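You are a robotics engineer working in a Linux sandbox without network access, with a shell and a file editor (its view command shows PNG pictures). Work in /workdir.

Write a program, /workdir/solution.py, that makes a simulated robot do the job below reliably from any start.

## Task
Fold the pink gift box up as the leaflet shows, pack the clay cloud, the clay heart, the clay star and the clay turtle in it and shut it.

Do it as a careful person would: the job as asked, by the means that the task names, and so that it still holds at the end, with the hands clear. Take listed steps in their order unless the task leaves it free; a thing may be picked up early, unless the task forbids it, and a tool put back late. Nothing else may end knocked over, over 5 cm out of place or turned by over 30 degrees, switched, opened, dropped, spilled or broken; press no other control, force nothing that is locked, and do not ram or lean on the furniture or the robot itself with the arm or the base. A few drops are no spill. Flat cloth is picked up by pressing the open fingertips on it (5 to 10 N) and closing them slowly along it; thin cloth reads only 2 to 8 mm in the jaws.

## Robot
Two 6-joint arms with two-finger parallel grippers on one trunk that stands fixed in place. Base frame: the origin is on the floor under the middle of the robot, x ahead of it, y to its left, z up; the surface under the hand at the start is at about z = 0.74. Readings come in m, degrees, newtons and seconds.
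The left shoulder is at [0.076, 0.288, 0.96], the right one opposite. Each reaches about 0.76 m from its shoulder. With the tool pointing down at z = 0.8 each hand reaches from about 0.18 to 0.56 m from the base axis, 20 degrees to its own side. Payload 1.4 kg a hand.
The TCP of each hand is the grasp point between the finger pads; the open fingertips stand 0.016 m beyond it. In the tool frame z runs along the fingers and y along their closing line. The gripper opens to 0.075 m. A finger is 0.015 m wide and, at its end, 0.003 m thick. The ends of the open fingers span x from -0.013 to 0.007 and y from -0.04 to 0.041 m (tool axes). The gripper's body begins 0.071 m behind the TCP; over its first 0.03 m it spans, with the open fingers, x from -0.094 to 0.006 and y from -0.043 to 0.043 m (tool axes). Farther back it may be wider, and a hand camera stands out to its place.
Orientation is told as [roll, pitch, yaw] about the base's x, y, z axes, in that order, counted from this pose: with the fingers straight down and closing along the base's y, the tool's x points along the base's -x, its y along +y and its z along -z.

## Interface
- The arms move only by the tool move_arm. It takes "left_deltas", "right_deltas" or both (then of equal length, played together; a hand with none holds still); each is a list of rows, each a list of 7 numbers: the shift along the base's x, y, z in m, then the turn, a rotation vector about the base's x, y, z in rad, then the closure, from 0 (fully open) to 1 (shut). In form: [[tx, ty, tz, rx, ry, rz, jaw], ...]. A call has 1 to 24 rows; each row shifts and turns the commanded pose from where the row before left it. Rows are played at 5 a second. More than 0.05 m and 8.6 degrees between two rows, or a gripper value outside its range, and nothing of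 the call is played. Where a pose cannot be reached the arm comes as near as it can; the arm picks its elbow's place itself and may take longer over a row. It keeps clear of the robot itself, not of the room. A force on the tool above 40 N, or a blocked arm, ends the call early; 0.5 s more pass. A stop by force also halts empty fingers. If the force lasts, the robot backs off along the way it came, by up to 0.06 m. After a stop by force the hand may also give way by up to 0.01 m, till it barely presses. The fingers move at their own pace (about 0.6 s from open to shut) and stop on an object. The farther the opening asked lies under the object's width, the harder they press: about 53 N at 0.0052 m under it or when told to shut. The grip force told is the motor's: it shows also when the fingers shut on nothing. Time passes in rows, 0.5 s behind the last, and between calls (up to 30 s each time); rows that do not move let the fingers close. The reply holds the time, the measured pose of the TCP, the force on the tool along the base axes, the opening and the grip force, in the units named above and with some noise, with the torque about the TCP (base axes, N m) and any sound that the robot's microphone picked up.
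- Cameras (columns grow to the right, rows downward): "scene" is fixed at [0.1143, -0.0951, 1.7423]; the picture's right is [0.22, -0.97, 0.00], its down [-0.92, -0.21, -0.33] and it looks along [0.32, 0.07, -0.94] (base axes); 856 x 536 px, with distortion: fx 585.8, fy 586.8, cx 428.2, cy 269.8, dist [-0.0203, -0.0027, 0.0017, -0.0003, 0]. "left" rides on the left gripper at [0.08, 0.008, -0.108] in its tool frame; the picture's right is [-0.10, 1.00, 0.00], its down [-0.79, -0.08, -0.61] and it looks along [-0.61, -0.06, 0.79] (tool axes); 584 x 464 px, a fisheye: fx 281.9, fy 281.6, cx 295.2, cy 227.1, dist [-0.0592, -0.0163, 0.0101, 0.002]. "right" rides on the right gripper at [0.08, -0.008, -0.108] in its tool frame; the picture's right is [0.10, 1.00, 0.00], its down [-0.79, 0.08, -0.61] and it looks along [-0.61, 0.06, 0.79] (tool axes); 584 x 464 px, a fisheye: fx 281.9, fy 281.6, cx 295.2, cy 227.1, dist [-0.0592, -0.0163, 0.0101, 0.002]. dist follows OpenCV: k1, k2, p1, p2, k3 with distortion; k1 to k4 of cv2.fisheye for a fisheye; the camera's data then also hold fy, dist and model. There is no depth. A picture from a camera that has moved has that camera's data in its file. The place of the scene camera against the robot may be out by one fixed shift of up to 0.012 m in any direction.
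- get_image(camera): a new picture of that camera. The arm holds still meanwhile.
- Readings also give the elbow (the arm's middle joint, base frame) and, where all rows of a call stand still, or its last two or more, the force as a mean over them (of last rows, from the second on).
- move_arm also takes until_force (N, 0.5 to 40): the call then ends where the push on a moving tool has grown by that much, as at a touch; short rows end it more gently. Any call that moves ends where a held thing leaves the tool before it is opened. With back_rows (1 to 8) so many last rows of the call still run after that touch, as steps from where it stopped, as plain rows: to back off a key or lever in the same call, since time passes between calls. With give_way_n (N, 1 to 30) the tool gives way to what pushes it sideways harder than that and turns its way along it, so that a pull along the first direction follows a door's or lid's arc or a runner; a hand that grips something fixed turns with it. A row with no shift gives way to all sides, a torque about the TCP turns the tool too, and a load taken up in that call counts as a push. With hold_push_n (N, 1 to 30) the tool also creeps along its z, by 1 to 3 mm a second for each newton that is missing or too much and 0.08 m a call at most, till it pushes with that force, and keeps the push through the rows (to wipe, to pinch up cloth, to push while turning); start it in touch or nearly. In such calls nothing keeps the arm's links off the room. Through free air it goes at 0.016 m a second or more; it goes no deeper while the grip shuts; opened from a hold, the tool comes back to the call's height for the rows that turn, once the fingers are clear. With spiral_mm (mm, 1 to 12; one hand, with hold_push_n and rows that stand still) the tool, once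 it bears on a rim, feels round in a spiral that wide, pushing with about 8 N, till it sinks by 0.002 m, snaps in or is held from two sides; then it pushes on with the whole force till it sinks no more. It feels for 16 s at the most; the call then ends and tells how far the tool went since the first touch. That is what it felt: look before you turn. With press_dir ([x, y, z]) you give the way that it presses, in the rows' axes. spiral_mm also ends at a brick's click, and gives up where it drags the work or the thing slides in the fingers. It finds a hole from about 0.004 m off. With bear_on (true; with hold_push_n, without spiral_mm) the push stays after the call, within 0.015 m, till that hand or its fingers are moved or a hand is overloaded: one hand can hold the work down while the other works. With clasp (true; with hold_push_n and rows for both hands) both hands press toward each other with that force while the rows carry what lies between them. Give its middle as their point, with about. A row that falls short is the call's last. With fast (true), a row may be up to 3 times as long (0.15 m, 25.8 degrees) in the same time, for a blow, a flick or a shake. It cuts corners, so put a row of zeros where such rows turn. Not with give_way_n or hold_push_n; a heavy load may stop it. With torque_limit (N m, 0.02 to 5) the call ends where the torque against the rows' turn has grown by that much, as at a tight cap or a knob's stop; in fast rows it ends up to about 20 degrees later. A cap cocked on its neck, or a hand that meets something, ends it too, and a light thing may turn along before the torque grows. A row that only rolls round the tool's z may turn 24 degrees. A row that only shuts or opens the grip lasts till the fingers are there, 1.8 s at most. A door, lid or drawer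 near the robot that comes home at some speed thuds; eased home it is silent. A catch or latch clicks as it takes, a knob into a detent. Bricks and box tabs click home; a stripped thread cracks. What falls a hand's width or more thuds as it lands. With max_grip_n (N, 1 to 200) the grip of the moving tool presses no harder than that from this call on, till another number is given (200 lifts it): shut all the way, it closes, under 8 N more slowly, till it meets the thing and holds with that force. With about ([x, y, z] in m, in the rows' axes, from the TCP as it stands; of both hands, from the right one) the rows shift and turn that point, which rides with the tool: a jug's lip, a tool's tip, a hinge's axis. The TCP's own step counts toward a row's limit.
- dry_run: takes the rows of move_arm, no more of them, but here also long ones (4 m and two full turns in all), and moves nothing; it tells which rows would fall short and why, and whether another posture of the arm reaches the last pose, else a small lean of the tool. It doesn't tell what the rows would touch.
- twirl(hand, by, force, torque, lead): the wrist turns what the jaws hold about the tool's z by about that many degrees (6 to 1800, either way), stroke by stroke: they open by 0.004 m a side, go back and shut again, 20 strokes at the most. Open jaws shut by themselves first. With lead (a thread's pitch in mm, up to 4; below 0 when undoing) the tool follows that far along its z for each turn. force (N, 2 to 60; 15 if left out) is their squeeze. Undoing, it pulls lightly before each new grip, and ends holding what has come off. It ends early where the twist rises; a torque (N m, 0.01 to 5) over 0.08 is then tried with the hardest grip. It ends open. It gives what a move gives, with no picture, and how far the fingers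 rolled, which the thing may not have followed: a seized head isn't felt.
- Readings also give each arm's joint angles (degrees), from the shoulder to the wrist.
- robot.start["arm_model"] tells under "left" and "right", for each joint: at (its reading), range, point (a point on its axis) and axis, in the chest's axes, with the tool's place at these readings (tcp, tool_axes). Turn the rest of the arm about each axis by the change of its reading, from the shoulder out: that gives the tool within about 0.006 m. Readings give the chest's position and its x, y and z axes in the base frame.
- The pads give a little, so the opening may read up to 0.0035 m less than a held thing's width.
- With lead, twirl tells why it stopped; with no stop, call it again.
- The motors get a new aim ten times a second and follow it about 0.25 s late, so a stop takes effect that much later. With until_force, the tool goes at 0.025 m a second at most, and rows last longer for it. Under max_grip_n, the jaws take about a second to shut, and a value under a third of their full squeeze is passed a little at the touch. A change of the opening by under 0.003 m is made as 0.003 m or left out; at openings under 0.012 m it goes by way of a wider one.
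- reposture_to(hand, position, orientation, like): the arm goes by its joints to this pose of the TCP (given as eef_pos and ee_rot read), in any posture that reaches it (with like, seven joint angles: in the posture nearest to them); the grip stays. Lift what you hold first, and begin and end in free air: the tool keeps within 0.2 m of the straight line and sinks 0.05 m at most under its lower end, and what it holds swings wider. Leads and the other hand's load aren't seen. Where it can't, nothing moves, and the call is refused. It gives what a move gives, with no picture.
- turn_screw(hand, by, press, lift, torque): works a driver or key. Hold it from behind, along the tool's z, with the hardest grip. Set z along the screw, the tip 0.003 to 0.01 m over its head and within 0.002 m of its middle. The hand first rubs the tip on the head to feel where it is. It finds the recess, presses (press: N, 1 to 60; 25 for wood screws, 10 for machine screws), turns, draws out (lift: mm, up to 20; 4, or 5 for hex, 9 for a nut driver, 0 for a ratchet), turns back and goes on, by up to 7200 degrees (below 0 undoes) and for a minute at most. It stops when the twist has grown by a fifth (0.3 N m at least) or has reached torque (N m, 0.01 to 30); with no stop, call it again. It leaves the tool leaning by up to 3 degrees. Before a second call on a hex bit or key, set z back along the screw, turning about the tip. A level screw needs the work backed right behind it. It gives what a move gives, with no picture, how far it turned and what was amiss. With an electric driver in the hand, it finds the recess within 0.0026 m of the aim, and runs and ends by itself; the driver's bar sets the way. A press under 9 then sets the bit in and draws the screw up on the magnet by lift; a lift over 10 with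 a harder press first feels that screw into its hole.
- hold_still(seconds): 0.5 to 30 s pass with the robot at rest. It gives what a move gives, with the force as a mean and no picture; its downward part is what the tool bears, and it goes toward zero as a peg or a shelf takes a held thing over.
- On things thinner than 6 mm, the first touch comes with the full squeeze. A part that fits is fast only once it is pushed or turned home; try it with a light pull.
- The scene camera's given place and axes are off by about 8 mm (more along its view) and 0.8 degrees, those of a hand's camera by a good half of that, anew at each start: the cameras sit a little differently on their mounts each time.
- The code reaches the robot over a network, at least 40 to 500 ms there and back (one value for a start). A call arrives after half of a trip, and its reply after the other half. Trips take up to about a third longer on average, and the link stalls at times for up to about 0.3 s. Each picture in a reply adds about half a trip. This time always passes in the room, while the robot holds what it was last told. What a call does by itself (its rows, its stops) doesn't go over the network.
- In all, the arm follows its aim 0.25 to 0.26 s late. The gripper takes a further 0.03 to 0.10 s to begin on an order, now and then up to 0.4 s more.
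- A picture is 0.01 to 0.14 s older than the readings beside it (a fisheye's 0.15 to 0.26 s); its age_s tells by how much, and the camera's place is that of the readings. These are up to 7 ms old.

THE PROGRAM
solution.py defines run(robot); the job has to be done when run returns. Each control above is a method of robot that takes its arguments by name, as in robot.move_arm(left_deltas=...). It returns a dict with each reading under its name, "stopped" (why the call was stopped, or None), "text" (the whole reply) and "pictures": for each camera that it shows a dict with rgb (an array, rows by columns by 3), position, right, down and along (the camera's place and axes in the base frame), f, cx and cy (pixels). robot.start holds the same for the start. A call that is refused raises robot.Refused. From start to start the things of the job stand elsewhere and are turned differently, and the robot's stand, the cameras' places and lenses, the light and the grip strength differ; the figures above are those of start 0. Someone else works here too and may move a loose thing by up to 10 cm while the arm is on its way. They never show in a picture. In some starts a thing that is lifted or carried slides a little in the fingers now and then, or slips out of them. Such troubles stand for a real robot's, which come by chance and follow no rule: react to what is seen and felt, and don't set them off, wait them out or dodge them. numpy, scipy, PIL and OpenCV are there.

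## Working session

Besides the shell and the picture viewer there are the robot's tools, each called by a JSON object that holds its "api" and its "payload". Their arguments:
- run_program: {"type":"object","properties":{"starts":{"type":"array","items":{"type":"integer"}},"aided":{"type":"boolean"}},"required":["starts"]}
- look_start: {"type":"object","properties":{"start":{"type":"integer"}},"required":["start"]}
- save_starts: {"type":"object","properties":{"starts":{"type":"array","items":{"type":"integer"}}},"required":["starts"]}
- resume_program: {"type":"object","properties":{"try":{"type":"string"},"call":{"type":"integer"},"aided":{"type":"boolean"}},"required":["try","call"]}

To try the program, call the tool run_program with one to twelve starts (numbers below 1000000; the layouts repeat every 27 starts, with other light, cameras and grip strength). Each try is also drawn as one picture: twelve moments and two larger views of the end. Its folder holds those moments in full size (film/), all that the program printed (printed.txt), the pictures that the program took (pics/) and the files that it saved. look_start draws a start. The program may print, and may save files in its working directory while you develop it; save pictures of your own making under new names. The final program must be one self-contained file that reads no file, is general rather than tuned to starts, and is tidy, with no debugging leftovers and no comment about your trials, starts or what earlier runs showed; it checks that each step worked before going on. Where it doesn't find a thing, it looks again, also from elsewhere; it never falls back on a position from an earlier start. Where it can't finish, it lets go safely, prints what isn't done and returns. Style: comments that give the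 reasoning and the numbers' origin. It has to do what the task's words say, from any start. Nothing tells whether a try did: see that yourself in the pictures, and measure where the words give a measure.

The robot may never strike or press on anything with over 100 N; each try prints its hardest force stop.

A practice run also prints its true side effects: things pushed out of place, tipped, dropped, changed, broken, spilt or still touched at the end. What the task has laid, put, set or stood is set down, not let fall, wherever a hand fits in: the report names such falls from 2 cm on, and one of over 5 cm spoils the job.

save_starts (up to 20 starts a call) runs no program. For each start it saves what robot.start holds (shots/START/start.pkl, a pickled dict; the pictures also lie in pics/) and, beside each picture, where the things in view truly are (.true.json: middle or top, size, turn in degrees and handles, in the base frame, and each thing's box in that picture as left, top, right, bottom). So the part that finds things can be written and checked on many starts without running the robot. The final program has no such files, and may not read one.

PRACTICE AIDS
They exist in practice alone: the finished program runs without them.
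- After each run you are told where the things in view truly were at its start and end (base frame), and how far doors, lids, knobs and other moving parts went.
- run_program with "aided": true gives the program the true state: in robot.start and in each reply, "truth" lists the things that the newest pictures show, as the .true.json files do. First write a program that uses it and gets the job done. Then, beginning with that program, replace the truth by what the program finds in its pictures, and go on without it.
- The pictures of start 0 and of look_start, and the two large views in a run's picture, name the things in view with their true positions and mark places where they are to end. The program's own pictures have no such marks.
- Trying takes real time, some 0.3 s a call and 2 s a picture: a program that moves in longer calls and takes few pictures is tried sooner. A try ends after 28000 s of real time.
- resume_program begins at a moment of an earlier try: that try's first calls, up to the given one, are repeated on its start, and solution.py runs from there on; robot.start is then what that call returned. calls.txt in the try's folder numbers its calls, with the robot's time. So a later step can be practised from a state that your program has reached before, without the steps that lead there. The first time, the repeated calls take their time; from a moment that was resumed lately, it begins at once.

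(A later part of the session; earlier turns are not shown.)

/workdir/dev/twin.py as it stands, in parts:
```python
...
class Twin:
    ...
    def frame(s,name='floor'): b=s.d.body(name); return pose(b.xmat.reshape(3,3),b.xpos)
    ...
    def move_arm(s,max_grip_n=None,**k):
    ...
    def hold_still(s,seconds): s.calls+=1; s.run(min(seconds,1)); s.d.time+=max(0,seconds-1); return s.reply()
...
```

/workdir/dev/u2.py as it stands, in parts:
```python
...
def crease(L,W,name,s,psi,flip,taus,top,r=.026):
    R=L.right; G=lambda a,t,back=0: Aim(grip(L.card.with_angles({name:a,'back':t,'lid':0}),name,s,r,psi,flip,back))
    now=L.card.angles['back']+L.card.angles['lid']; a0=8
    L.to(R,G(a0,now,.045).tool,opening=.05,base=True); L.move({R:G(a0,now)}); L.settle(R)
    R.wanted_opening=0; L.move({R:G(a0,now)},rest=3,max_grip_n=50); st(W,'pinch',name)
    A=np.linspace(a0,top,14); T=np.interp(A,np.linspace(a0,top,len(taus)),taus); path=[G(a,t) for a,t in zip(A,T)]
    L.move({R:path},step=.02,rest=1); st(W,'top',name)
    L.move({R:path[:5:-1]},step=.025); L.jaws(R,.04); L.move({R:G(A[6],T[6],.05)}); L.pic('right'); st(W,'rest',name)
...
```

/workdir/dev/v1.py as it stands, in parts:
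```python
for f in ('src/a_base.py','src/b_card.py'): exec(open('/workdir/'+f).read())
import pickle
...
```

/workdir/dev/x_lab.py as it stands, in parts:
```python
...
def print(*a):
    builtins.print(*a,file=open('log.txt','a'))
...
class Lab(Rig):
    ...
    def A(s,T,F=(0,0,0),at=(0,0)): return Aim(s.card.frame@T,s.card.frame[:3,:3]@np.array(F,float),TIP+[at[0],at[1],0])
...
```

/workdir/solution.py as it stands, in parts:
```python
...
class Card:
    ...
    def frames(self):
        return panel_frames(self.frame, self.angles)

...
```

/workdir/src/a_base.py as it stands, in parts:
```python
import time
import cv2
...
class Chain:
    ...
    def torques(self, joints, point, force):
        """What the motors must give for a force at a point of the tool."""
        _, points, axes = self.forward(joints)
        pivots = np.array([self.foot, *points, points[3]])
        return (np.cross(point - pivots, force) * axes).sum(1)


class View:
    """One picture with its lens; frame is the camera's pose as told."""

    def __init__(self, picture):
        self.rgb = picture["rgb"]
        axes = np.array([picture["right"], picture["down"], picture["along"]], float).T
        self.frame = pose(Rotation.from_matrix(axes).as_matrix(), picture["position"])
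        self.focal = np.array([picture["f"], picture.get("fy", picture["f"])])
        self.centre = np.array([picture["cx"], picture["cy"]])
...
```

View /workdir/pics/w.jpg

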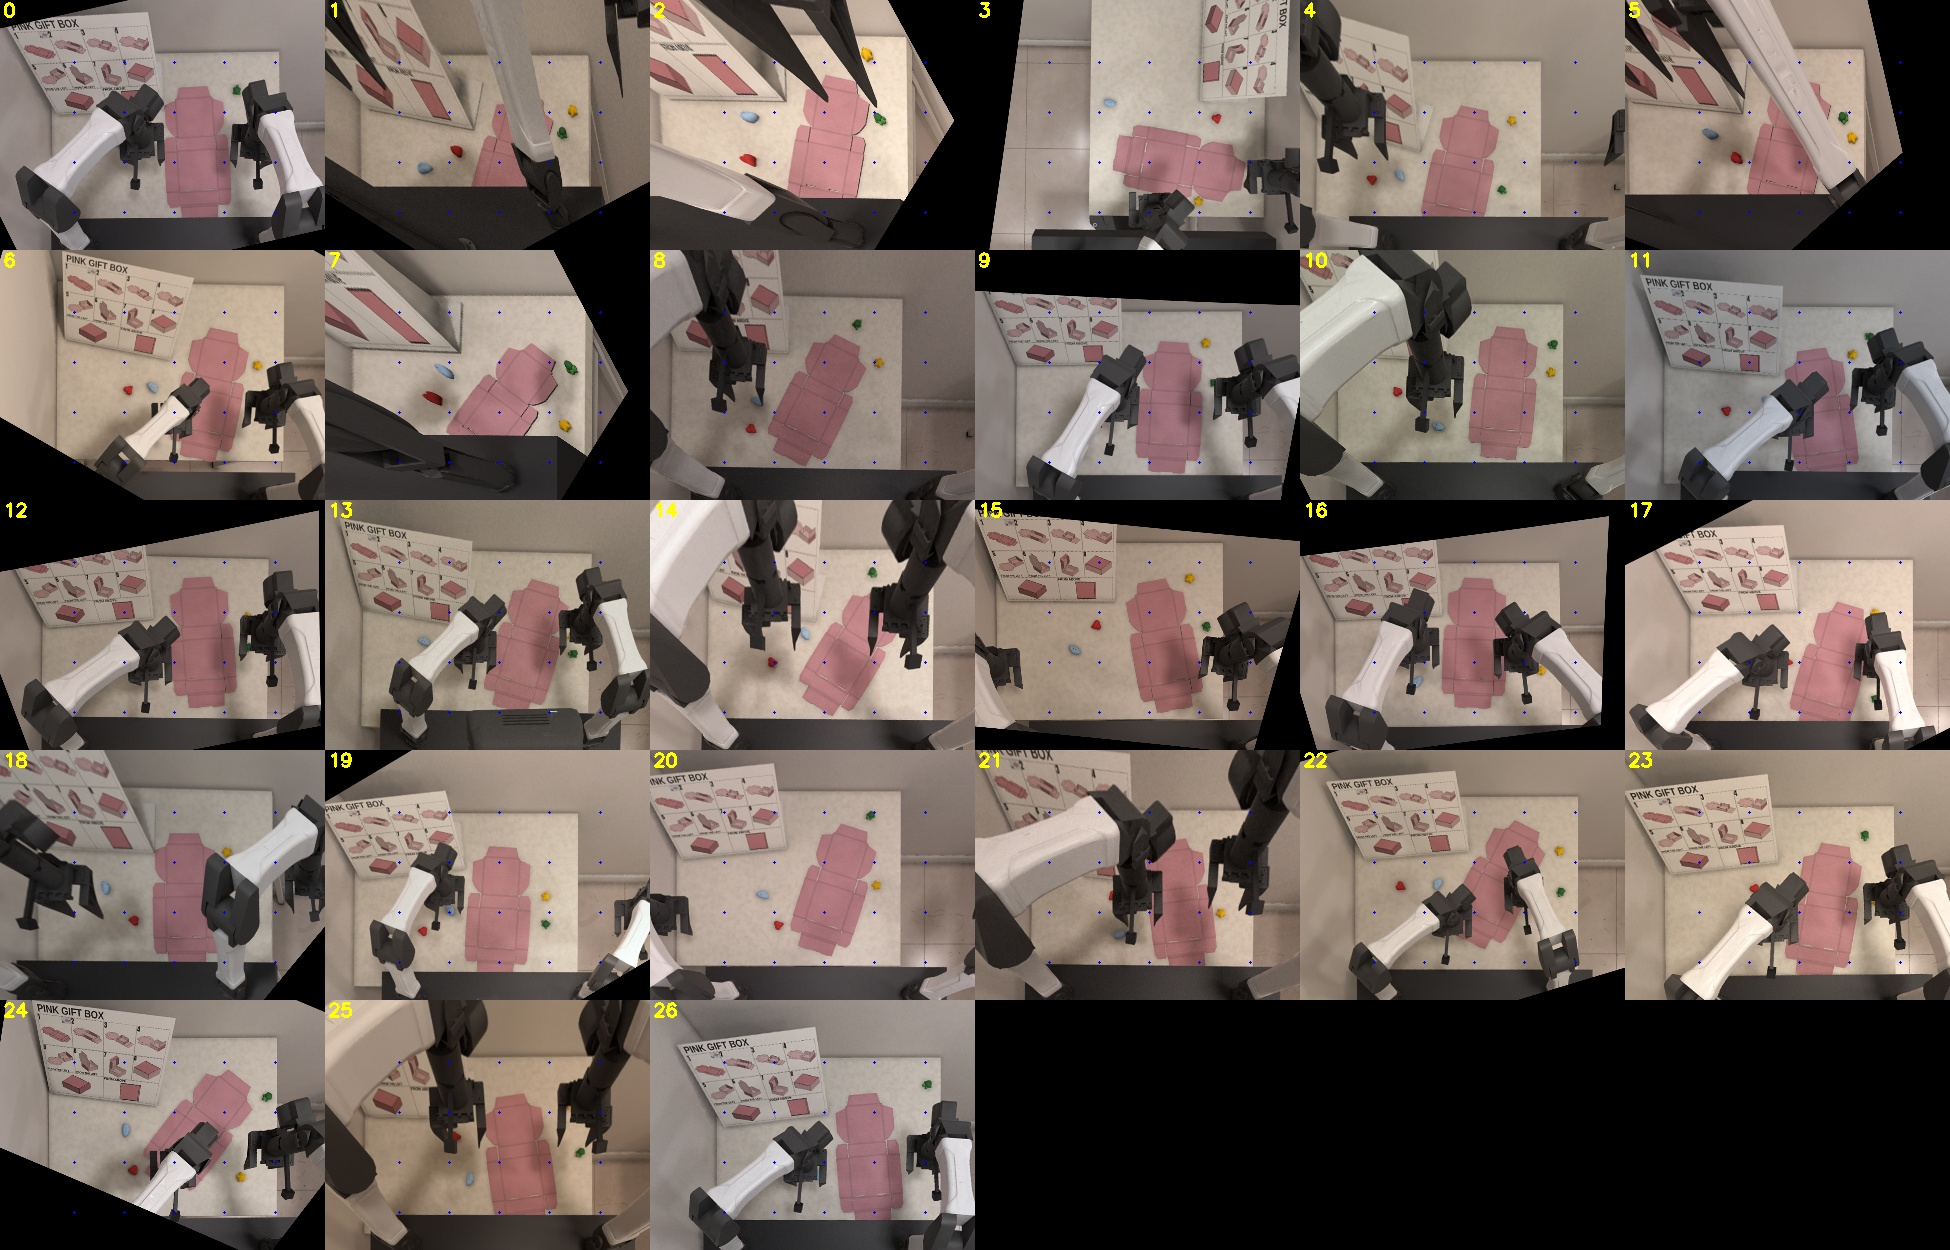

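```bash
cd /workdir; mkdir -p old; cp -r src old/src5; cp dev/twin.py old/twin5.py; grep -hE "^(pinch|grab|hold|front|squeezed) " runs/0[23]*/log.txt | sed -E 's/tip.*op /op /' | cut -c1-60 | head -40; grep -h "!!" runs/0[23]*/log.txt | cut -c1-330 | sort | uniq | head -20; python - <<'E'
import pickle,numpy as np
st=pickle.load(open('/workdir/shots/0/start.pkl','rb')); print([k for k in st]); print(st['arm_model']['left']['range'])
import cv2; print(cv2.__version__, hasattr(cv2,'SIFT_create'))
E
```

```text
grab 59 r op 2.4 spare 36 {'card': -2}
hold 79 r op 0.0 spare 56 {'card': -2}
pinch 82 l op 0.0 spare 28 {'card': 16}
hold 100 l op 0.0 spare 65 {'card': 0}
pinch 18 108 r op 2.2 spare 6 {'card': 2}
hold 122 r op 0.0 spare 65 {'card': 0}
hold 122 r op 0.0 spare 54 {'card': -2}
pinch 165 l op 2.4 spare 29 {'card': 4}
pinch 26 185 l op 2.4 spare 12 {'card': 15}
hold 196 r op 0.0 spare 58 {'card': -7}
hold 239 l op 0.0 spare 46 {'card': -2}
grab 242 r op 2.4 spare 40 {'card': -2}
hold 254 l op 0.0 spare 58 {'card': -2}
squeezed 312 r op 33.8 spare 56 {'card': -7}
squeezed 346 r op 15.1 spare 54 {'card': -5}
front 384 r op 8.9 spare 58 {'card': -5}
front 384 r op 8.9 spare 58 {'card': -5}
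front 384 r op 8.9 spare 57 {'card': -5}
hold 398 l op 8.6 spare 14 {'card': -5}
pinch 440 r op 2.2 spare 25 {'card': -3}
grab 204 r op 2.4 spare 40 {'card': -4}
   !! 240 {'stopped': "stopped in row 21 (right hand): the arm was blocked (arm near the robot's body); the commanded pose is now the measured one", 'stops so far': 1, 'stopped in row 21 (right hand)': "the arm was blocked (arm near the robot's body); the commanded pose is now the measured one"}
   !! 304 {'stopped': 'stopped in row 4 (right hand): the held thing left the tool; the commanded pose is now the measured one', 'stopped in row 4 (right hand)': 'the held thing left the tool; the commanded pose is now the measured one'}
   !! 338 {'stopped': 'stopped in row 2 (right hand): the held thing left the tool; the commanded pose is now the measured one', 'stopped in row 2 (right hand)': 'the held thing left the tool; the commanded pose is now the measured one'}
   !! 373 {'heard': 'click, click'}
   !! 376 {'heard': 'click, click'}
   !! 391 {'left hand out of reach, approached as far as the arm can': 'row 14 (row 14: joint 4 at its end (1 is at the shoulder); short by 0.02 m and 5.0 degrees)'}
['stopped', 'text', 'clock', 'left_eef_pos', 'left_ee_rot', 'left_contact_force', 'left_torque', 'left_opening', 'left_gripper_force', 'left_joint angles', 'left_elbow', 'right_eef_pos', 'right_ee_rot', 'right_contact_force', 'right_torque', 'right_opening', 'right_gripper_force', 'right_joint angles', 'right_elbow', 'chest position', 'chest axes', 'pictures', 'arm_model']
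[[-148.0, 173.0], [-88.0, 118.0], [0.0, 0.0], [2.0, 175.0], [-88.0, 88.0], [2.0, 178.0], [-118.0, 118.0]]
4.12.0 True
```

```bash
cd /workdir; python - <<'E'
s=open('src/a_base.py').read()
a=s.index('import time'); b=s.index('class View:')
new='''import itertools
import cv2
import numpy as np
from scipy.spatial.distance import cdist
from scipy.spatial.transform import Rotation

# ---------------------------------------------------------------------------
# Geometry. Lengths are in m, poses are 4 x 4 matrices; most functions also
# take whole arrays of them.
# ---------------------------------------------------------------------------
AHEAD, LEFT, UP = np.eye(3)
TOOL_DOWN = np.diag([-1.0, 1.0, -1.0])  # the tool's axes at roll = pitch = yaw = 0


class Trouble(Exception):
    """A step cannot go on as planned."""


def turn(rotvec):
    return cv2.Rodrigues(np.asarray(rotvec, float))[0]


def rotvec(matrix):
    return Rotation.from_matrix(matrix).as_rotvec()


def about(axis, degrees):
    return Rotation.from_rotvec(np.multiply.outer(np.radians(degrees), axis)).as_matrix()


def pose(rotation, position=(0, 0, 0)):
    out = np.zeros(np.broadcast_shapes(np.shape(rotation)[:-2], np.shape(position)[:-1]) + (4, 4))
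    out[..., :3, :3], out[..., :3, 3], out[..., 3, 3] = rotation, position, 1
    return out


def shift(vector):
    return pose(np.eye(3), vector)


def inverse(frame):
    return np.linalg.inv(frame)


def apply(frame, points):
    if np.ndim(points) == 1:
        return frame[..., :3, :3] @ points + frame[..., :3, 3]
    return points @ np.swapaxes(frame[..., :3, :3], -1, -2) + frame[..., None, :3, 3]


def hinge(point, axis, degrees):
    rotation = turn(np.radians(degrees) * np.asarray(axis))
    return pose(rotation, point - rotation @ point)


def between(a, b, share):
    return pose(turn(share * rotvec(b[:3, :3] @ a[:3, :3].T)) @ a[:3, :3],
                a[:3, 3] + share * (b[:3, 3] - a[:3, 3]))


def gap(a, b):
    """Shift and turn, in the common axes, that lead from pose a to pose b."""
    return np.concatenate([b[:3, 3] - a[:3, 3], rotvec(b[:3, :3] @ a[:3, :3].T)])


def norm(vector):
    return np.linalg.norm(vector, axis=-1)


def unit(vector):
    return np.asarray(vector, float) / norm(vector)[..., None]


def dot(a, b):
    return (a * b).sum(-1)


def sincos(degrees):
    return np.sin(np.radians(degrees)), np.cos(np.radians(degrees))


class Chain:
    """One arm: a yaw joint, three pitch joints in one upright plane, a wrist yaw and a roll."""
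    REAL = [0, 1, 3, 4, 5, 6]  # the third of the seven readings belongs to no joint

    def __init__(self, model, chest):
        at = np.radians(model["at"])[self.REAL]
        points = np.array(model["point"])[self.REAL] + chest
        self.low, self.high = np.radians(model["range"])[self.REAL].T
        self.foot = points[0] * [1, 1, 0]
        # The axes of the last two joints meet in the wrist's centre.
        axes = unit(np.array(model["axis"])[self.REAL])
        wrist = points[4] + axes[4] * ((points[5] - points[4]) @ axes[4])
        self.wrist = np.array(model["tool_axes"]) @ (wrist - chest - model["tcp"])
        # Places in the arm's plane are complex numbers: outward + i * upward.
        flat = [(p - self.foot) @ (np.cross(axes[1], UP) + 1j * UP) for p in (*points[1:4], wrist)]
        self.shoulder = flat[0]
        self.links = np.diff(flat) * np.exp(1j * np.cumsum(at[1:4]))

    def forward(self, joints):
        """The tool's pose; shoulder, elbow, wrist joint and wrist centre; the joints' axes."""
        sin, cos = np.sin(joints)[..., None], np.cos(joints)[..., None]
        out = cos[..., 0, :] * AHEAD + sin[..., 0, :] * LEFT
        across = cos[..., 0, :] * LEFT - sin[..., 0, :] * AHEAD
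        pitches = np.exp(-1j * np.cumsum(joints[..., 1:4], -1))
        flat = self.shoulder + (self.links * pitches) @ np.triu(np.ones((3, 4)), 1)
        points = self.foot + flat.real[..., None] * out[..., None, :] + flat.imag[..., None] * UP
        fifth = pitches[..., 2:].real * out + pitches[..., 2:].imag * UP
        straight = pitches[..., 2:].real * UP - pitches[..., 2:].imag * out
        z = straight * sin[..., 4, :] + across * cos[..., 4, :]
        side = straight * cos[..., 4, :] - across * sin[..., 4, :]
        rotation = np.stack([cos[..., 5, :] * fifth - sin[..., 5, :] * side,
                             -sin[..., 5, :] * fifth - cos[..., 5, :] * side, z], -1)
        tool = pose(rotation, points[..., 3, :] - rotation @ self.wrist)
        return tool, points, np.stack([UP + 0 * z, across, across, across, fifth, z], -2)

    def solve(self, tool):
        """The joints for a pose, and the degrees that the elbow has to spare before it is straight."""
        wrist = apply(tool, self.wrist) - self.foot
        yaw = np.arctan2(wrist[..., 1], wrist[..., 0])
        level = (tool[..., 0, :3] + 1j * tool[..., 1, :3]) * np.exp(-1j * yaw)[..., None]
        out, across, up = level.real, level.imag, tool[..., 2, :3]  # of the tool's three axes
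        pitch = np.pi - np.arctan2(out[..., 2], -up[..., 2])
        fifth = np.cos(pitch)[..., None] * out - np.sin(pitch)[..., None] * up  # in tool axes
        span = norm(wrist[..., :2]) + 1j * wrist[..., 2] - self.links[2] * np.exp(-1j * pitch) - self.shoulder
        upper, lower = np.abs(self.links[:2])
        cosine = (abs(span) ** 2 - upper ** 2 - lower ** 2) / (2 * upper * lower)
        bend = np.arccos(np.clip(cosine, -1, 1))
        rise = np.angle(span) + np.angle(upper + lower * np.exp(1j * bend))
        second = np.angle(self.links[0]) - rise
        third = np.angle(self.links[1]) - (rise - bend) - second
        joints = np.stack([yaw, second, third, pitch - second - third, np.arccos(np.clip(across[..., 2], -1, 1)),
                           np.arctan2(-fifth[..., 1], fifth[..., 0])], -1)
        return joints, np.degrees(2 * (0.97 - cosine))

    def jacobian(self, joints, point):
        """How a point of the tool moves with each joint (6 x 3); times a force, the motors' torques."""
        _, points, axes = self.forward(joints)
        return np.cross(axes, point - np.array([self.foot, *points, points[3]]))


'''
open('src/a_base.py','w').write(new+s[b:])
E
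cat > src/b_card.py <<'E'


# ---------------------------------------------------------------------------
# The card. Its own axes: origin on the table under the middle of the box's
# floor, x toward the lid, y to the left, z up. The cut is given in mm, as
# measured on rectified pictures of the flat blank.
# ---------------------------------------------------------------------------
TABLE = 0.74
CARD = 0.0028  # thickness


def mirrored(half):
    return half + [(x, -y) for x, y in half[::-1]]


def cut():
    """Each panel: parent, the middle of its crease, the way it lies from there, outline."""
    panels = {
        "floor": (None, (0, 0), (1, 0), mirrored([(81.5, 76.5), (-81.5, 76.5)])),
        "front": ("floor", (-81.5, 0), (-1, 0), mirrored([(-81.5, 77.7), (-132.5, 77.7)])),
        "rim": ("front", (-132.5, 0), (-1, 0), mirrored([(-132.5, 73.5), (-139.5, 73.5)])),
        "inner": ("rim", (-139.5, 0), (-1, 0), mirrored(
            [(-139.5, 73.5), (-187.8, 70.5), (-187.8, 59), (-190.6, 57.5), (-190.6, 25.5), (-187.8, 24)])),
        "back": ("floor", (81.5, 0), (1, 0), mirrored([(132.5, 77.7), (81.5, 77.7)])),
        "lid": ("back", (132.5, 0), (1, 0), mirrored([(286, 73), (132.5, 73)])),
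        "flap": ("lid", (286, 0), (1, 0), mirrored([(329.5, 56), (286, 67)])),
    }
    for name, s in (("left", 1), ("right", -1)):
        def side(outline):
            return [(x, s * y) for x, y in outline][::s]
        panels[name + " side"] = ("floor", (0, s * 76.5), (0, s), side(
            [(79, 76.5), (79, 127.8), (-79, 127.8), (-79, 76.5)]))
        panels[name + " front ear"] = (name + " side", (-78, s * 102.5), (-1, 0), side(
            [(-79, 79), (-79, 126), (-118, 126), (-137.5, 116), (-137.5, 79)]))
        panels[name + " back ear"] = (name + " side", (78, s * 102.5), (1, 0), side(
            [(136.5, 80), (136.5, 116), (117, 126), (79, 126), (79, 80)]))
        panels[name + " wing"] = ("lid", (209, s * 71.8), (0, s), side(
            [(278.8, 73), (263.7, 115.2), (187, 115), (172, 109), (158, 100), (145, 88), (139, 73)]))
    return panels


class Panel:
    def __init__(self, parent, crease, outward, outline):
        self.parent = parent
        self.crease = np.array([crease[0] / 1000, crease[1] / 1000, CARD / 2])
        self.outward = np.array([*outward, 0.0])
        self.axis = np.cross(self.outward, UP)  # a positive angle folds the panel up
        # Crease axes: x outward, y along the crease, z to the box's inside.
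        self.axes = pose(np.column_stack([self.outward, -self.axis, UP]), self.crease)
        self.outline = np.array(outline) / 1000  # anticlockwise
        # The convex hull as eight half planes (normal, offset); some come twice.
        hull = cv2.convexHull(self.outline.astype("float32"))[:, 0].astype(float)
        normals = unit((np.roll(hull, -1, 0) - hull)[:, ::-1] * [1, -1])
        self.bounds = np.resize(np.column_stack([normals, dot(normals, hull)]), (8, 3))
        rim = np.vstack([np.linspace(a, b, 1 + int(norm(b - a) / 0.03), endpoint=False)
                         for a, b in zip(hull, np.roll(hull, -1, 0))])
        self.rim = np.column_stack([rim, np.zeros(len(rim))])

    def holds(self, points):
        """Which of these points of the flat blank lie on this panel."""
        x, y = points[..., 0, None], points[..., 1, None]
        (ax, ay), (bx, by) = self.outline.T, np.roll(self.outline, -1, 0).T
        crossed = ((ay > y) != (by > y)) & (x < ax + (y - ay) * (bx - ax) / (by - ay + 1e-12))
        return crossed.sum(-1) % 2 == 1


PANELS = {name: Panel(*data) for name, data in cut().items()}
NAMES = list(PANELS)
FOLDS = NAMES[1:]
BOUNDS = np.array([panel.bounds.T for panel in PANELS.values()])


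def kept(deepest):
    """The angle at which a crease rests after it was held for some seconds at this angle.

    Measured: it is elastic for 13 degrees, and springs back by half a degree more for each degree it keeps.
    """
    return max(0.0, (deepest - 13) / 1.52)


class Card:
    """The floor's pose and every crease's angle in degrees."""

    def __init__(self, frame, angles=None):
        self.frame = frame
        self.angles = dict.fromkeys(FOLDS, 0.0) | (angles or {})
        self.frames = {"floor": frame}  # for each panel, from the flat blank to where it now is
        for name in FOLDS:
            panel = PANELS[name]
            self.frames[name] = self.frames[panel.parent] @ hinge(panel.crease, panel.axis, self.angles[name])
        self.into = inverse(np.array(list(self.frames.values())))

    def bent(self, angles):
        return Card(self.frame, self.angles | angles)

    def at(self, frame):
        return Card(frame, self.angles)

    def toward(self, other, share):
        return Card(between(self.frame, other.frame, share),
                    {name: angle + share * (other.angles[name] - angle) for name, angle in self.angles.items()})

    def axes(self, name):
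        """The crease axes of a panel as they have turned with it."""
        return self.frames[name] @ PANELS[name].axes

    def rims(self):
        return np.vstack([apply(self.frames[name], panel.rim) for name, panel in PANELS.items()])

    def clearance(self, balls, ignore=()):
        """How far these balls (x, y, z, radius) are from the card."""
        heeded = [name not in ignore for name in NAMES]
        local = apply(self.into[heeded], balls[:, :3])
        beside = (local[..., :2] @ BOUNDS[heeded, :2] - BOUNDS[heeded, 2:]).max(-1, initial=0)
        over = np.maximum(np.abs(local[..., 2] - CARD / 2) - CARD / 2, 0)
        return (np.hypot(beside, over) - balls[:, 3]).min(initial=1)
E
cat > src/c_arm.py <<'E'


# ---------------------------------------------------------------------------
# The arms
# ---------------------------------------------------------------------------
OPEN = 0.075
TIP = np.array([0.0, 0.0, 0.016])  # between the fingers' ends, in tool axes
GAINS = np.array([80, 80, 80, 10, 10, 10.0])  # N m per rad by which a joint yields
LAG = np.radians([0.3, 0.55, 0.55, 0.4, 0.42, 0.38])  # how far friction keeps a joint behind
STAND = (0.18, 0.93)  # the plate that the arms stand on ends at this x and lies under this z
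# The parts of a hand that stick out most, as balls: camera, the body's corners, motor, wrist, fingertips.
BULK = np.array([(0.085, 0, -0.112, 0.022), *[(x, y, -0.086, 0.016) for x in (-0.08, -0.008) for y in (-0.028, 0.028)],
                 (-0.044, 0, -0.14, 0.034), (-0.044, 0, -0.185, 0.042), (0, 0, -0.02, 0.01)])


def hand_balls(opening, tool=np.eye(4)):
    """The gripper as balls (x, y, z, radius)."""
    balls = []
    for depth in (0.001, 0.012, 0.026, 0.042, 0.06, 0.076):
        # A finger is a pyramid: its back slants by 45 degrees, its outer face by 16.
        radius = 0.0015 + 0.145 * depth
        for x in np.linspace(0.006 - radius, radius - 0.009 - depth, 2 + int(depth / 0.018)):
            balls += [(x, s * (opening / 2 + radius), TIP[2] - depth, radius) for s in (1, -1)]
    balls += [(x, y, -0.086, 0.016) for x in (-0.08, -0.056, -0.032, -0.008) for y in (-0.028, 0, 0.028)]
    balls += [(-0.044, 0, z, 0.034) for z in (-0.115, -0.14, -0.166)]  # the motor
    balls += [(x, 0, -0.115, 0.01) for x in (0, 0.02, 0.04, 0.06)] + [BULK[0]]  # the camera on its stalk
    return moved(np.array(balls), tool)


def moved(balls, frame):
    return np.column_stack([apply(frame, balls[:, :3]), balls[:, 3]])


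def apart(balls, others):
    return (cdist(balls[:, :3], others[:, :3]) - balls[:, 3:] - others[:, 3]).min(initial=1)


def from_stand(points):
    return np.maximum(points[..., 0] - STAND[0], points[..., 2] - STAND[1])


def backed(tool, distance):
    return tool @ shift([0, 0, -distance])


class Aim:
    """A pose of the tool, the force that a point of it is to put on the world there, and the jaws' opening."""

    def __init__(self, tool, force=(0, 0, 0), point=TIP, opening=None):
        self.tool, self.force, self.point = tool, np.array(force, float), np.array(point, float)
        self.opening = opening

    def toward(self, other, share):
        opening = None if other.opening is None else self.opening + share * (other.opening - self.opening)
        return Aim(between(self.tool, other.tool, share), self.force + share * (other.force - self.force),
                   other.point, opening)

    def within(self, frame):
        """This aim, which was given in the axes of a frame."""
        return Aim(frame @ self.tool, frame[:3, :3] @ self.force, self.point, self.opening)

    def pushing(self, force):
        return Aim(self.tool, force, self.point, self.opening)


class Arm:
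    def __init__(self, name, start):
        self.name = name
        self.side = 1 if name == "left" else -1
        self.chain = Chain(start["arm_model"][name], np.array(start["chest position"]))
        self.offsets = np.zeros(6)  # true joints minus read joints
        self.trim = np.zeros(6)  # what the command needs besides, as learnt from the readings
        self.note(start)
        self.mount = inverse(self.reading) @ View(start["pictures"][name]).frame
        self.wanted_opening = OPEN
        self.restart()

    def note(self, reply):
        angles = Rotation.from_euler("xyz", reply[self.name + "_ee_rot"], degrees=True)
        self.reading = pose(angles.as_matrix() @ TOOL_DOWN, reply[self.name + "_eef_pos"])
        self.joints = self.chain.solve(self.reading)[0]
        self.opening = reply[self.name + "_opening"]

    def restart(self):
        """After a stop the robot counts the next rows from where the tool stands."""
        self.command = self.reading
        self.goal = self.loaded = self.joints
        self.way = np.zeros(6)
        self.force, self.point = np.zeros(3), TIP

    @property
    def tool(self):
        return self.chain.forward(self.joints + self.offsets)[0]

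    @property
    def aim(self):
        return Aim(self.chain.forward(self.goal + self.offsets)[0], self.force, self.point, self.wanted_opening)

    def solve(self, tool):
        """True joints for a pose, and the degrees to spare; the robot limits the joints as it reads them."""
        joints, spare = self.chain.solve(tool)
        read = joints - self.offsets
        room = np.minimum(np.minimum(joints, read) - self.chain.low, self.chain.high - np.maximum(joints, read))
        return joints, np.minimum(spare, np.degrees(room.min(-1)))

    def spare(self, tool):
        return self.solve(tool)[1]

    def command_for(self, aim):
        """The pose to ask for: beyond the aim by what the soft joints yield and their friction takes."""
        joints = self.chain.solve(aim.tool)[0]
        self.goal, self.force, self.point = joints - self.offsets, aim.force, aim.point
        if aim.opening is not None:
            self.wanted_opening = aim.opening
        loaded = self.goal + self.chain.jacobian(joints, apply(aim.tool, aim.point)) @ aim.force / GAINS
        self.way = np.clip(self.way + (loaded - self.loaded) / np.radians(0.25), -1, 1)
        self.loaded = loaded
        return self.chain.forward(np.clip(loaded + self.trim + LAG * self.way, self.chain.low, self.chain.high))[0]

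    def balls(self, joints=None, hand=None):
        """The whole arm as balls, at these true joints or where it was sent."""
        tool, (shoulder, elbow, wrist, centre), _ = self.chain.forward(
            self.goal + self.offsets if joints is None else joints)
        links = np.vstack([np.linspace(shoulder, elbow, 5)[2:], np.linspace(elbow, wrist, 6)[1:],
                           (wrist + centre) / 2])
        return np.vstack([moved(hand_balls(self.wanted_opening) if hand is None else hand, tool),
                          np.column_stack([links, np.full(len(links), 0.042)])])


def route(arm, end, clearance, margin=0.02):
    """Joint waypoints to the end; near its ends a route may be as tight as they are."""
    chain, start = arm.chain, arm.goal + arm.offsets
    ends = [(joints, clearance(joints)) for joints in (start, end)]
    levers = np.array([0.45, 0.45, 0.4, 0.25, 0.2, 0.12])  # m of the hand's way for each rad

    def length(*path):
        return norm(np.diff(path, axis=0) * levers).sum()

    def free(a, b):
        count = int(length(a, b) / 0.012) + 1
        for share in sorted(np.arange(1, count + 1) / count, key=lambda share: abs(share - 0.5)):
            joints = a + share * (b - a)
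            if clearance(joints) < min(margin, *(tight - 0.002 + 0.15 * length(joints, q) for q, tight in ends)):
                return False
        return True

    def exits(joints):
        """The pose itself, and places straight back from it or above it that can be had freely."""
        tool = chain.forward(joints)[0]
        found = [[joints]]
        for way in (UP, -tool[:3, 2]):
            path = [joints]
            for distance in (0.02, 0.05, 0.09, 0.14):
                farther, spare = arm.solve(shift(way * distance) @ tool)
                if spare < 3 or not free(path[-1], farther):
                    break
                path = path + [farther]
                found.append(path)
        return found

    outs, ins = exits(start), [path[::-1] for path in exits(end)]
    for out, back in sorted(itertools.product(outs, ins), key=lambda pair: length(*pair[0], *pair[1])):
        if free(out[-1], back[0]):
            return out + back
    chance = np.random.default_rng(0)
    for attempt in range(900):
        out, back = outs[chance.integers(len(outs))], ins[chance.integers(len(ins))]
        via = (out[-1] + back[0]) / 2 + chance.normal(size=6) * (0.03 + attempt / 6000) / levers
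        if arm.spare(chain.forward(via)[0]) > 5 and (via > chain.low).all() and (via < chain.high).all() \
                and clearance(via) > margin and free(out[-1], via) and free(via, back[0]):
            return out + [via] + back
    raise Trouble(f"no free way for the {arm.name} arm")


class Rig:
    """Both arms, moved by aims in the true base frame."""

    def __init__(self, robot):
        self.robot = robot
        self.left, self.right = self.arms = Arm("left", robot.start), Arm("right", robot.start)
        self.heard = ""

    def other(self, arm):
        return self.right if arm is self.left else self.left

    def move(self, paths, step=0.012, rest=0, **options):
        """Takes each arm through its aims, in step with the other; step is the way per row in m."""
        paths = {arm: aims if isinstance(aims, list) else [aims] for arm, aims in paths.items()}
        for arm, aims in paths.items():
            if arm.spare(np.array([aim.tool for aim in aims])).min() < -3:
                raise Trouble(f"the {arm.name} hand cannot reach that far")
        rows = {arm: [] for arm in paths}
        for number in range(max(map(len, paths.values()))):
            legs = {arm: (arm.aim, aims[min(number, len(aims) - 1)]) for arm, aims in paths.items()}
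            count = 1 + int(max(max(norm(gap(a.tool, b.tool) * [1, 1, 1, 0.15, 0.15, 0.15]) / step,
                                    norm(b.force - a.force) / 8) for a, b in legs.values()))
            for share in np.arange(1, count + 1) / count:
                self.add_rows(rows, {arm: arm.command_for(a.toward(b, share)) for arm, (a, b) in legs.items()})
        for _ in range(rest):
            self.add_rows(rows, {arm: arm.command for arm in paths})
        self.play(rows, options)

    @staticmethod
    def add_rows(rows, commands):
        deltas = {arm: gap(arm.command, command) for arm, command in commands.items()}
        # A row may be 0.05 m and 0.15 rad long.
        count = 1 + int(max(max(norm(d[:3]) / 0.049, norm(d[3:]) / 0.148) for d in deltas.values()))
        for arm, delta in deltas.items():
            rows[arm] += [[*map(float, delta / count), float(np.clip(1 - arm.wanted_opening / OPEN, 0, 1))]] * count
            arm.command = commands[arm]

    def play(self, rows, options):
        total = len(next(iter(rows.values())))
        size = -(-total // -(-total // 24))
        for first in range(0, total, size):
            try:
                reply = self.robot.move_arm(
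                    **{arm.name + "_deltas": rows[arm][first:first + size] for arm in rows}, **options)
                why = reply["stopped"] or next((key for key in reply if "out of reach" in key), None)
            except self.robot.Refused as refusal:
                reply, why = self.robot.hold_still(seconds=0.5), str(refusal)
            self.note(reply)
            if why:
                for arm in rows:
                    arm.restart()
                raise Trouble(why)

    def note(self, reply):
        self.heard += reply.get("heard") or ""
        for arm in self.arms:
            arm.note(reply)

    def wait(self, seconds):
        self.note(self.robot.hold_still(seconds=seconds))

    def settle(self, arm, within=0.0015):
        """In free air: brings the fingertips nearer to their aim than friction left them."""
        for _ in range(3):
            if norm(apply(arm.tool, TIP) - apply(arm.aim.tool, TIP)) < within:
                return
            miss = np.clip(arm.goal - arm.joints, -0.02, 0.02)
            arm.way = np.where(np.abs(miss) > np.radians(0.15), np.sign(miss), arm.way)
            arm.trim = np.clip(arm.trim + miss, -0.03, 0.03)
            self.move({arm: arm.aim}, rest=1)

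    def jaws(self, arm, opening, **options):
        arm.wanted_opening = opening
        self.move({arm: arm.aim}, rest=3, **options)

    def steer(self, arm, aim, force, most=8.0):
        """Takes a fingertip to its aim against a load, by pushing harder while it lags; gives the force it took."""
        for _ in range(3):
            try:
                self.move({arm: aim.pushing(force)}, step=0.008)
            except Trouble as trouble:
                # Card that slides between the fingers counts for the robot as a lost load.
                if "left the tool" not in str(trouble):
                    raise
            place = apply(aim.tool, aim.point)
            miss = place - apply(arm.tool, aim.point)
            if norm(miss) < 0.002:
                break
            levers = arm.chain.jacobian(arm.joints + arm.offsets, place)
            force = force + 0.7 * np.linalg.solve(levers.T / GAINS @ levers, miss)
            force *= min(1, most / norm(force))
        return force
E
python - <<'E'
import pickle,time
for f in ('a_base','b_card','c_arm'): exec(open(f'/workdir/src/{f}.py').read())
st=pickle.load(open('/workdir/shots/0/start.pkl','rb')); A=Arm('left',st); r=np.random.default_rng(0)
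q=A.chain.low+(A.chain.high-A.chain.low)*(.3+.4*r.random((100000,6))); t=time.time(); T=A.chain.forward(q)[0]; print(time.time()-t); t=time.time(); q2,s=A.solve(T); print(time.time()-t,np.mean(np.abs(q2-q).max(1)<1e-6),np.degrees(A.joints),st['left_joint angles'])
t=time.time()
for i in range(1000): A.balls(q[i],BULK)
print(time.time()-t)
E
```

```text
0.1281416416168213
0.04500317573547363 0.99955 [-36.38805364  24.80549659  80.27783157  74.48994321  89.566519
 -35.98696298] [36.4, 24.7, 0.0, 80.4, 74.4, 90.4, 36.0]
0.07538890838623047
```

```bash
cd /workdir; grep -hE "no:|plan_hold|^check" runs/0[23]*/log.txt | cut -c1-330 | head -50; grep -h "" runs/025*/log.txt runs/026*/log.txt | cut -c1-260 | head -20
```

```text
plan_hold right 1.1 ((-0.17, -0.04, 0, 0, 90), {'table': 3, 'card': 53, 'things': 1000, 'stand': 32, 'arm': 69}, 78, 56)
plan_hold right 1.1 ((-0.17, -0.04, 0, 0, 90), {'table': 3, 'card': 53, 'things': 1000, 'stand': 32, 'arm': 89}, 96, 56)
plan_hold left 1.1 ((-0.17, 0.04, 0, 0, -90), {'table': 3, 'card': 53, 'things': 1000, 'stand': 32, 'arm': 70}, 79, 57)
plan_hold left 1.05 ((0.03, 0.03, 12, -80, -60), {'table': 2, 'card': 26, 'things': 1000, 'stand': 65, 'arm': 59}, 31, 46)
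plan_hold left 0.58 ((0.035, 0.02, 36, -80, -60), {'table': 0, 'card': 12, 'things': 1000, 'stand': 64, 'arm': 20}, 25, 58)
check right {'table': 107, 'card': 1000, 'things': 1000, 'stand': 125, 'arm': 69, 'spare': 45} None
check right {'table': 54, 'card': 1000, 'things': 1000, 'stand': -37, 'arm': 219, 'spare': 12} None
check right {'table': 77, 'card': 1000, 'things': 1000, 'stand': -63, 'arm': 222, 'spare': -14} right hand would fall short: row 1, 2, 3 (row 1: joint 3 at its end (1 is at the shoulder); short by 0.021 m and 18.0 degrees; another posture of the arm reache
plan_hold left 0.96 ((-0.078, np.float64(-0.04), 24, 40, 150), {'table': 53, 'card': 2, 'things': 1000, 'stand': 168, 'arm': 46}, 48, 40)
  no: (-0.078, np.float64(0.04), 36, 40, 90) right hand would fall short: row 7 (row 7: the arm would meet the other arm; short by 0.017 m and 19.0 degrees; another posture of the arm reaches the last pose
plan_hold left -0.09 ((-0.078, np.float64(0.04), 36, 40, -150), {'table': 50, 'card': -1, 'things': 1000, 'stand': 60, 'arm': 19}, 0, 29)
plan_hold right 1.04 ((-0.03, -0.03, 0, 0, -30), {'table': 3, 'card': 12, 'things': 1000, 'stand': 63, 'arm': 35}, 53, 37)
plan_hold left 1.03 ((-0.03, 0.03, 12, -40, 0), {'table': 2, 'card': 26, 'things': 1000, 'stand': 100, 'arm': 31}, 54, 58)
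(0, 0.76, 0, 0, 0) right hand would fall short: row 18, 19, 20, 21, 22, 23 (row 18: the arm would meet the robot's body; short by 0.014 m and 0.0 degrees; no clear posture reaches the last pose from here)
(0, 0.76, 90, 0, 0) right hand would fall short: row 13, 14, 15, 16, 17, 18, 19, 20, 21, 22, 23 (row 13: the arm would meet the robot's body; short by 0.013 m and 0.0 degrees; no clear posture reaches the last pose from here)
(0, 0.8, 90, 0, 0) right hand would fall short: row 13, 14, 15, 16, 17, 18, 19, 20, 21, 22, 23 (row 13: the arm would meet the robot's body; short by 0.006 m and 0.0 degrees; no clear posture reaches the last pose from here)
(0, 0.85, 90, 0, 0) right hand would fall short: row 15, 16, 17, 18, 19, 20, 21, 22, 23 (row 15: the arm would meet the robot's body; short by 0.013 m and 0.0 degrees; no clear posture reaches the last pose from here)
(0, 0.9, 90, 0, 0) every row is in reach
(0, 0.95, 90, 0, 0) right hand would fall short: row 1 (row 1: joint 4 at its end (1 is at the shoulder); short by 0.012 m and 2.0 degrees; another posture of the arm reaches the last pose)
(0, 1.0, 90, 0, 0) right hand would fall short: row 1, 2, 3, 4, 5, 6, 7, 8, 9, 10, 11, 12, 13, 14 (row 1: joint 4 at its end (1 is at the shoulder); short by 0.093 m and 18.0 degrees; another posture of the arm reaches the last pose)
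(-0.1, 0.76, 90, 0, 0) right hand would fall short: row 13, 14, 15, 16, 17, 18, 19, 20, 21, 22, 23 (row 13: the arm would meet the robot's body; short by 0.013 m and 0.0 degrees; no clear posture reaches the last pose from here)
(-0.1, 0.85, 90, 0, 0) right hand would fall short: row 15, 16, 17, 18, 19, 20, 21, 22, 23 (row 15: the arm would meet the robot's body; short by 0.013 m and 0.0 degrees; no clear posture reaches the last pose from here)
(0, 0.76, 90, 22, 0) right hand would fall short: row 13, 14, 15, 16, 17, 18, 19, 20, 21, 22, 23 (row 13: the arm would meet the robot's body; short by 0.013 m and 0.0 degrees; no clear posture reaches the last pose from here)
(0, 0.76, 90, 22, 10) right hand would fall short: row 14, 15, 16, 17, 18, 19, 20, 21, 22, 23 (row 14: the arm would meet the robot's body; short by 0.009 m and 0.0 degrees; no clear posture reaches the last pose from here)
(0, 0.76, 90, 22, -10) right hand would fall short: row 12, 13, 14, 15, 16, 17, 18, 19, 20, 21, 22, 23 (row 12: the arm would meet the robot's body; short by 0.013 m and 0.0 degrees; no clear posture reaches the last pose from here)
(0, 0.76, 90, 45, 0) right hand would fall short: row 13, 14, 15, 16, 17, 18, 19, 20, 21, 22, 23 (row 13: the arm would meet the robot's body; short by 0.011 m and 0.0 degrees; no clear posture reaches the last pose from here)
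(0, 0.8, 90, 0, 30) right hand would fall short: row 1, 2, 3, 4, 5, 15, 16, 17, 18, 19, 20, 21, 22, 23 (row 1: joint 4 at its end (1 is at the shoulder); short by 0.055 m and 11.0 degrees; no clear posture reaches the last pose from here)
(0, 0.8, 90, 0, -30) right hand would fall short: row 10, 11, 12, 13, 14, 15, 16, 17, 18, 19, 20, 21, 22, 23 (row 10: the arm would meet the robot's body; short by 0.009 m and 0.0 degrees; no clear posture reaches the last pose from here)
(0, 0.76, 90, 70, 0) right hand would fall short: row 13, 14, 15, 16, 17, 18, 19, 20, 21, 22, 23 (row 13: the arm would meet the robot's body; short by 0.015 m and 0.0 degrees; no clear posture reaches the last pose from here)
(0, 0.85, 0, 0, 0) right hand would fall short: row 18, 19, 20, 21, 22, 23 (row 18: the arm would meet the robot's body; short by 0.014 m and 0.0 degrees; no clear posture reaches the last pose from here)
(0, 0.95, 0, 0, 0) right hand would fall short: row 1 (row 1: joint 4 at its end (1 is at the shoulder); short by 0.012 m and 0.0 degrees; another posture of the arm reaches the last pose)
right hand would fall short: row 18, 19, 20, 21, 22, 23, 24 (row 18: the arm would meet the other arm; short by 0.008 m and 0.0 degrees; another posture of the arm reaches the last pose)
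right hand would fall short: row 22, 23, 24 (row 22: the arm would meet the other arm; short by 0.004 m and 0.0 degrees; another posture of the arm reaches the last pose)
```

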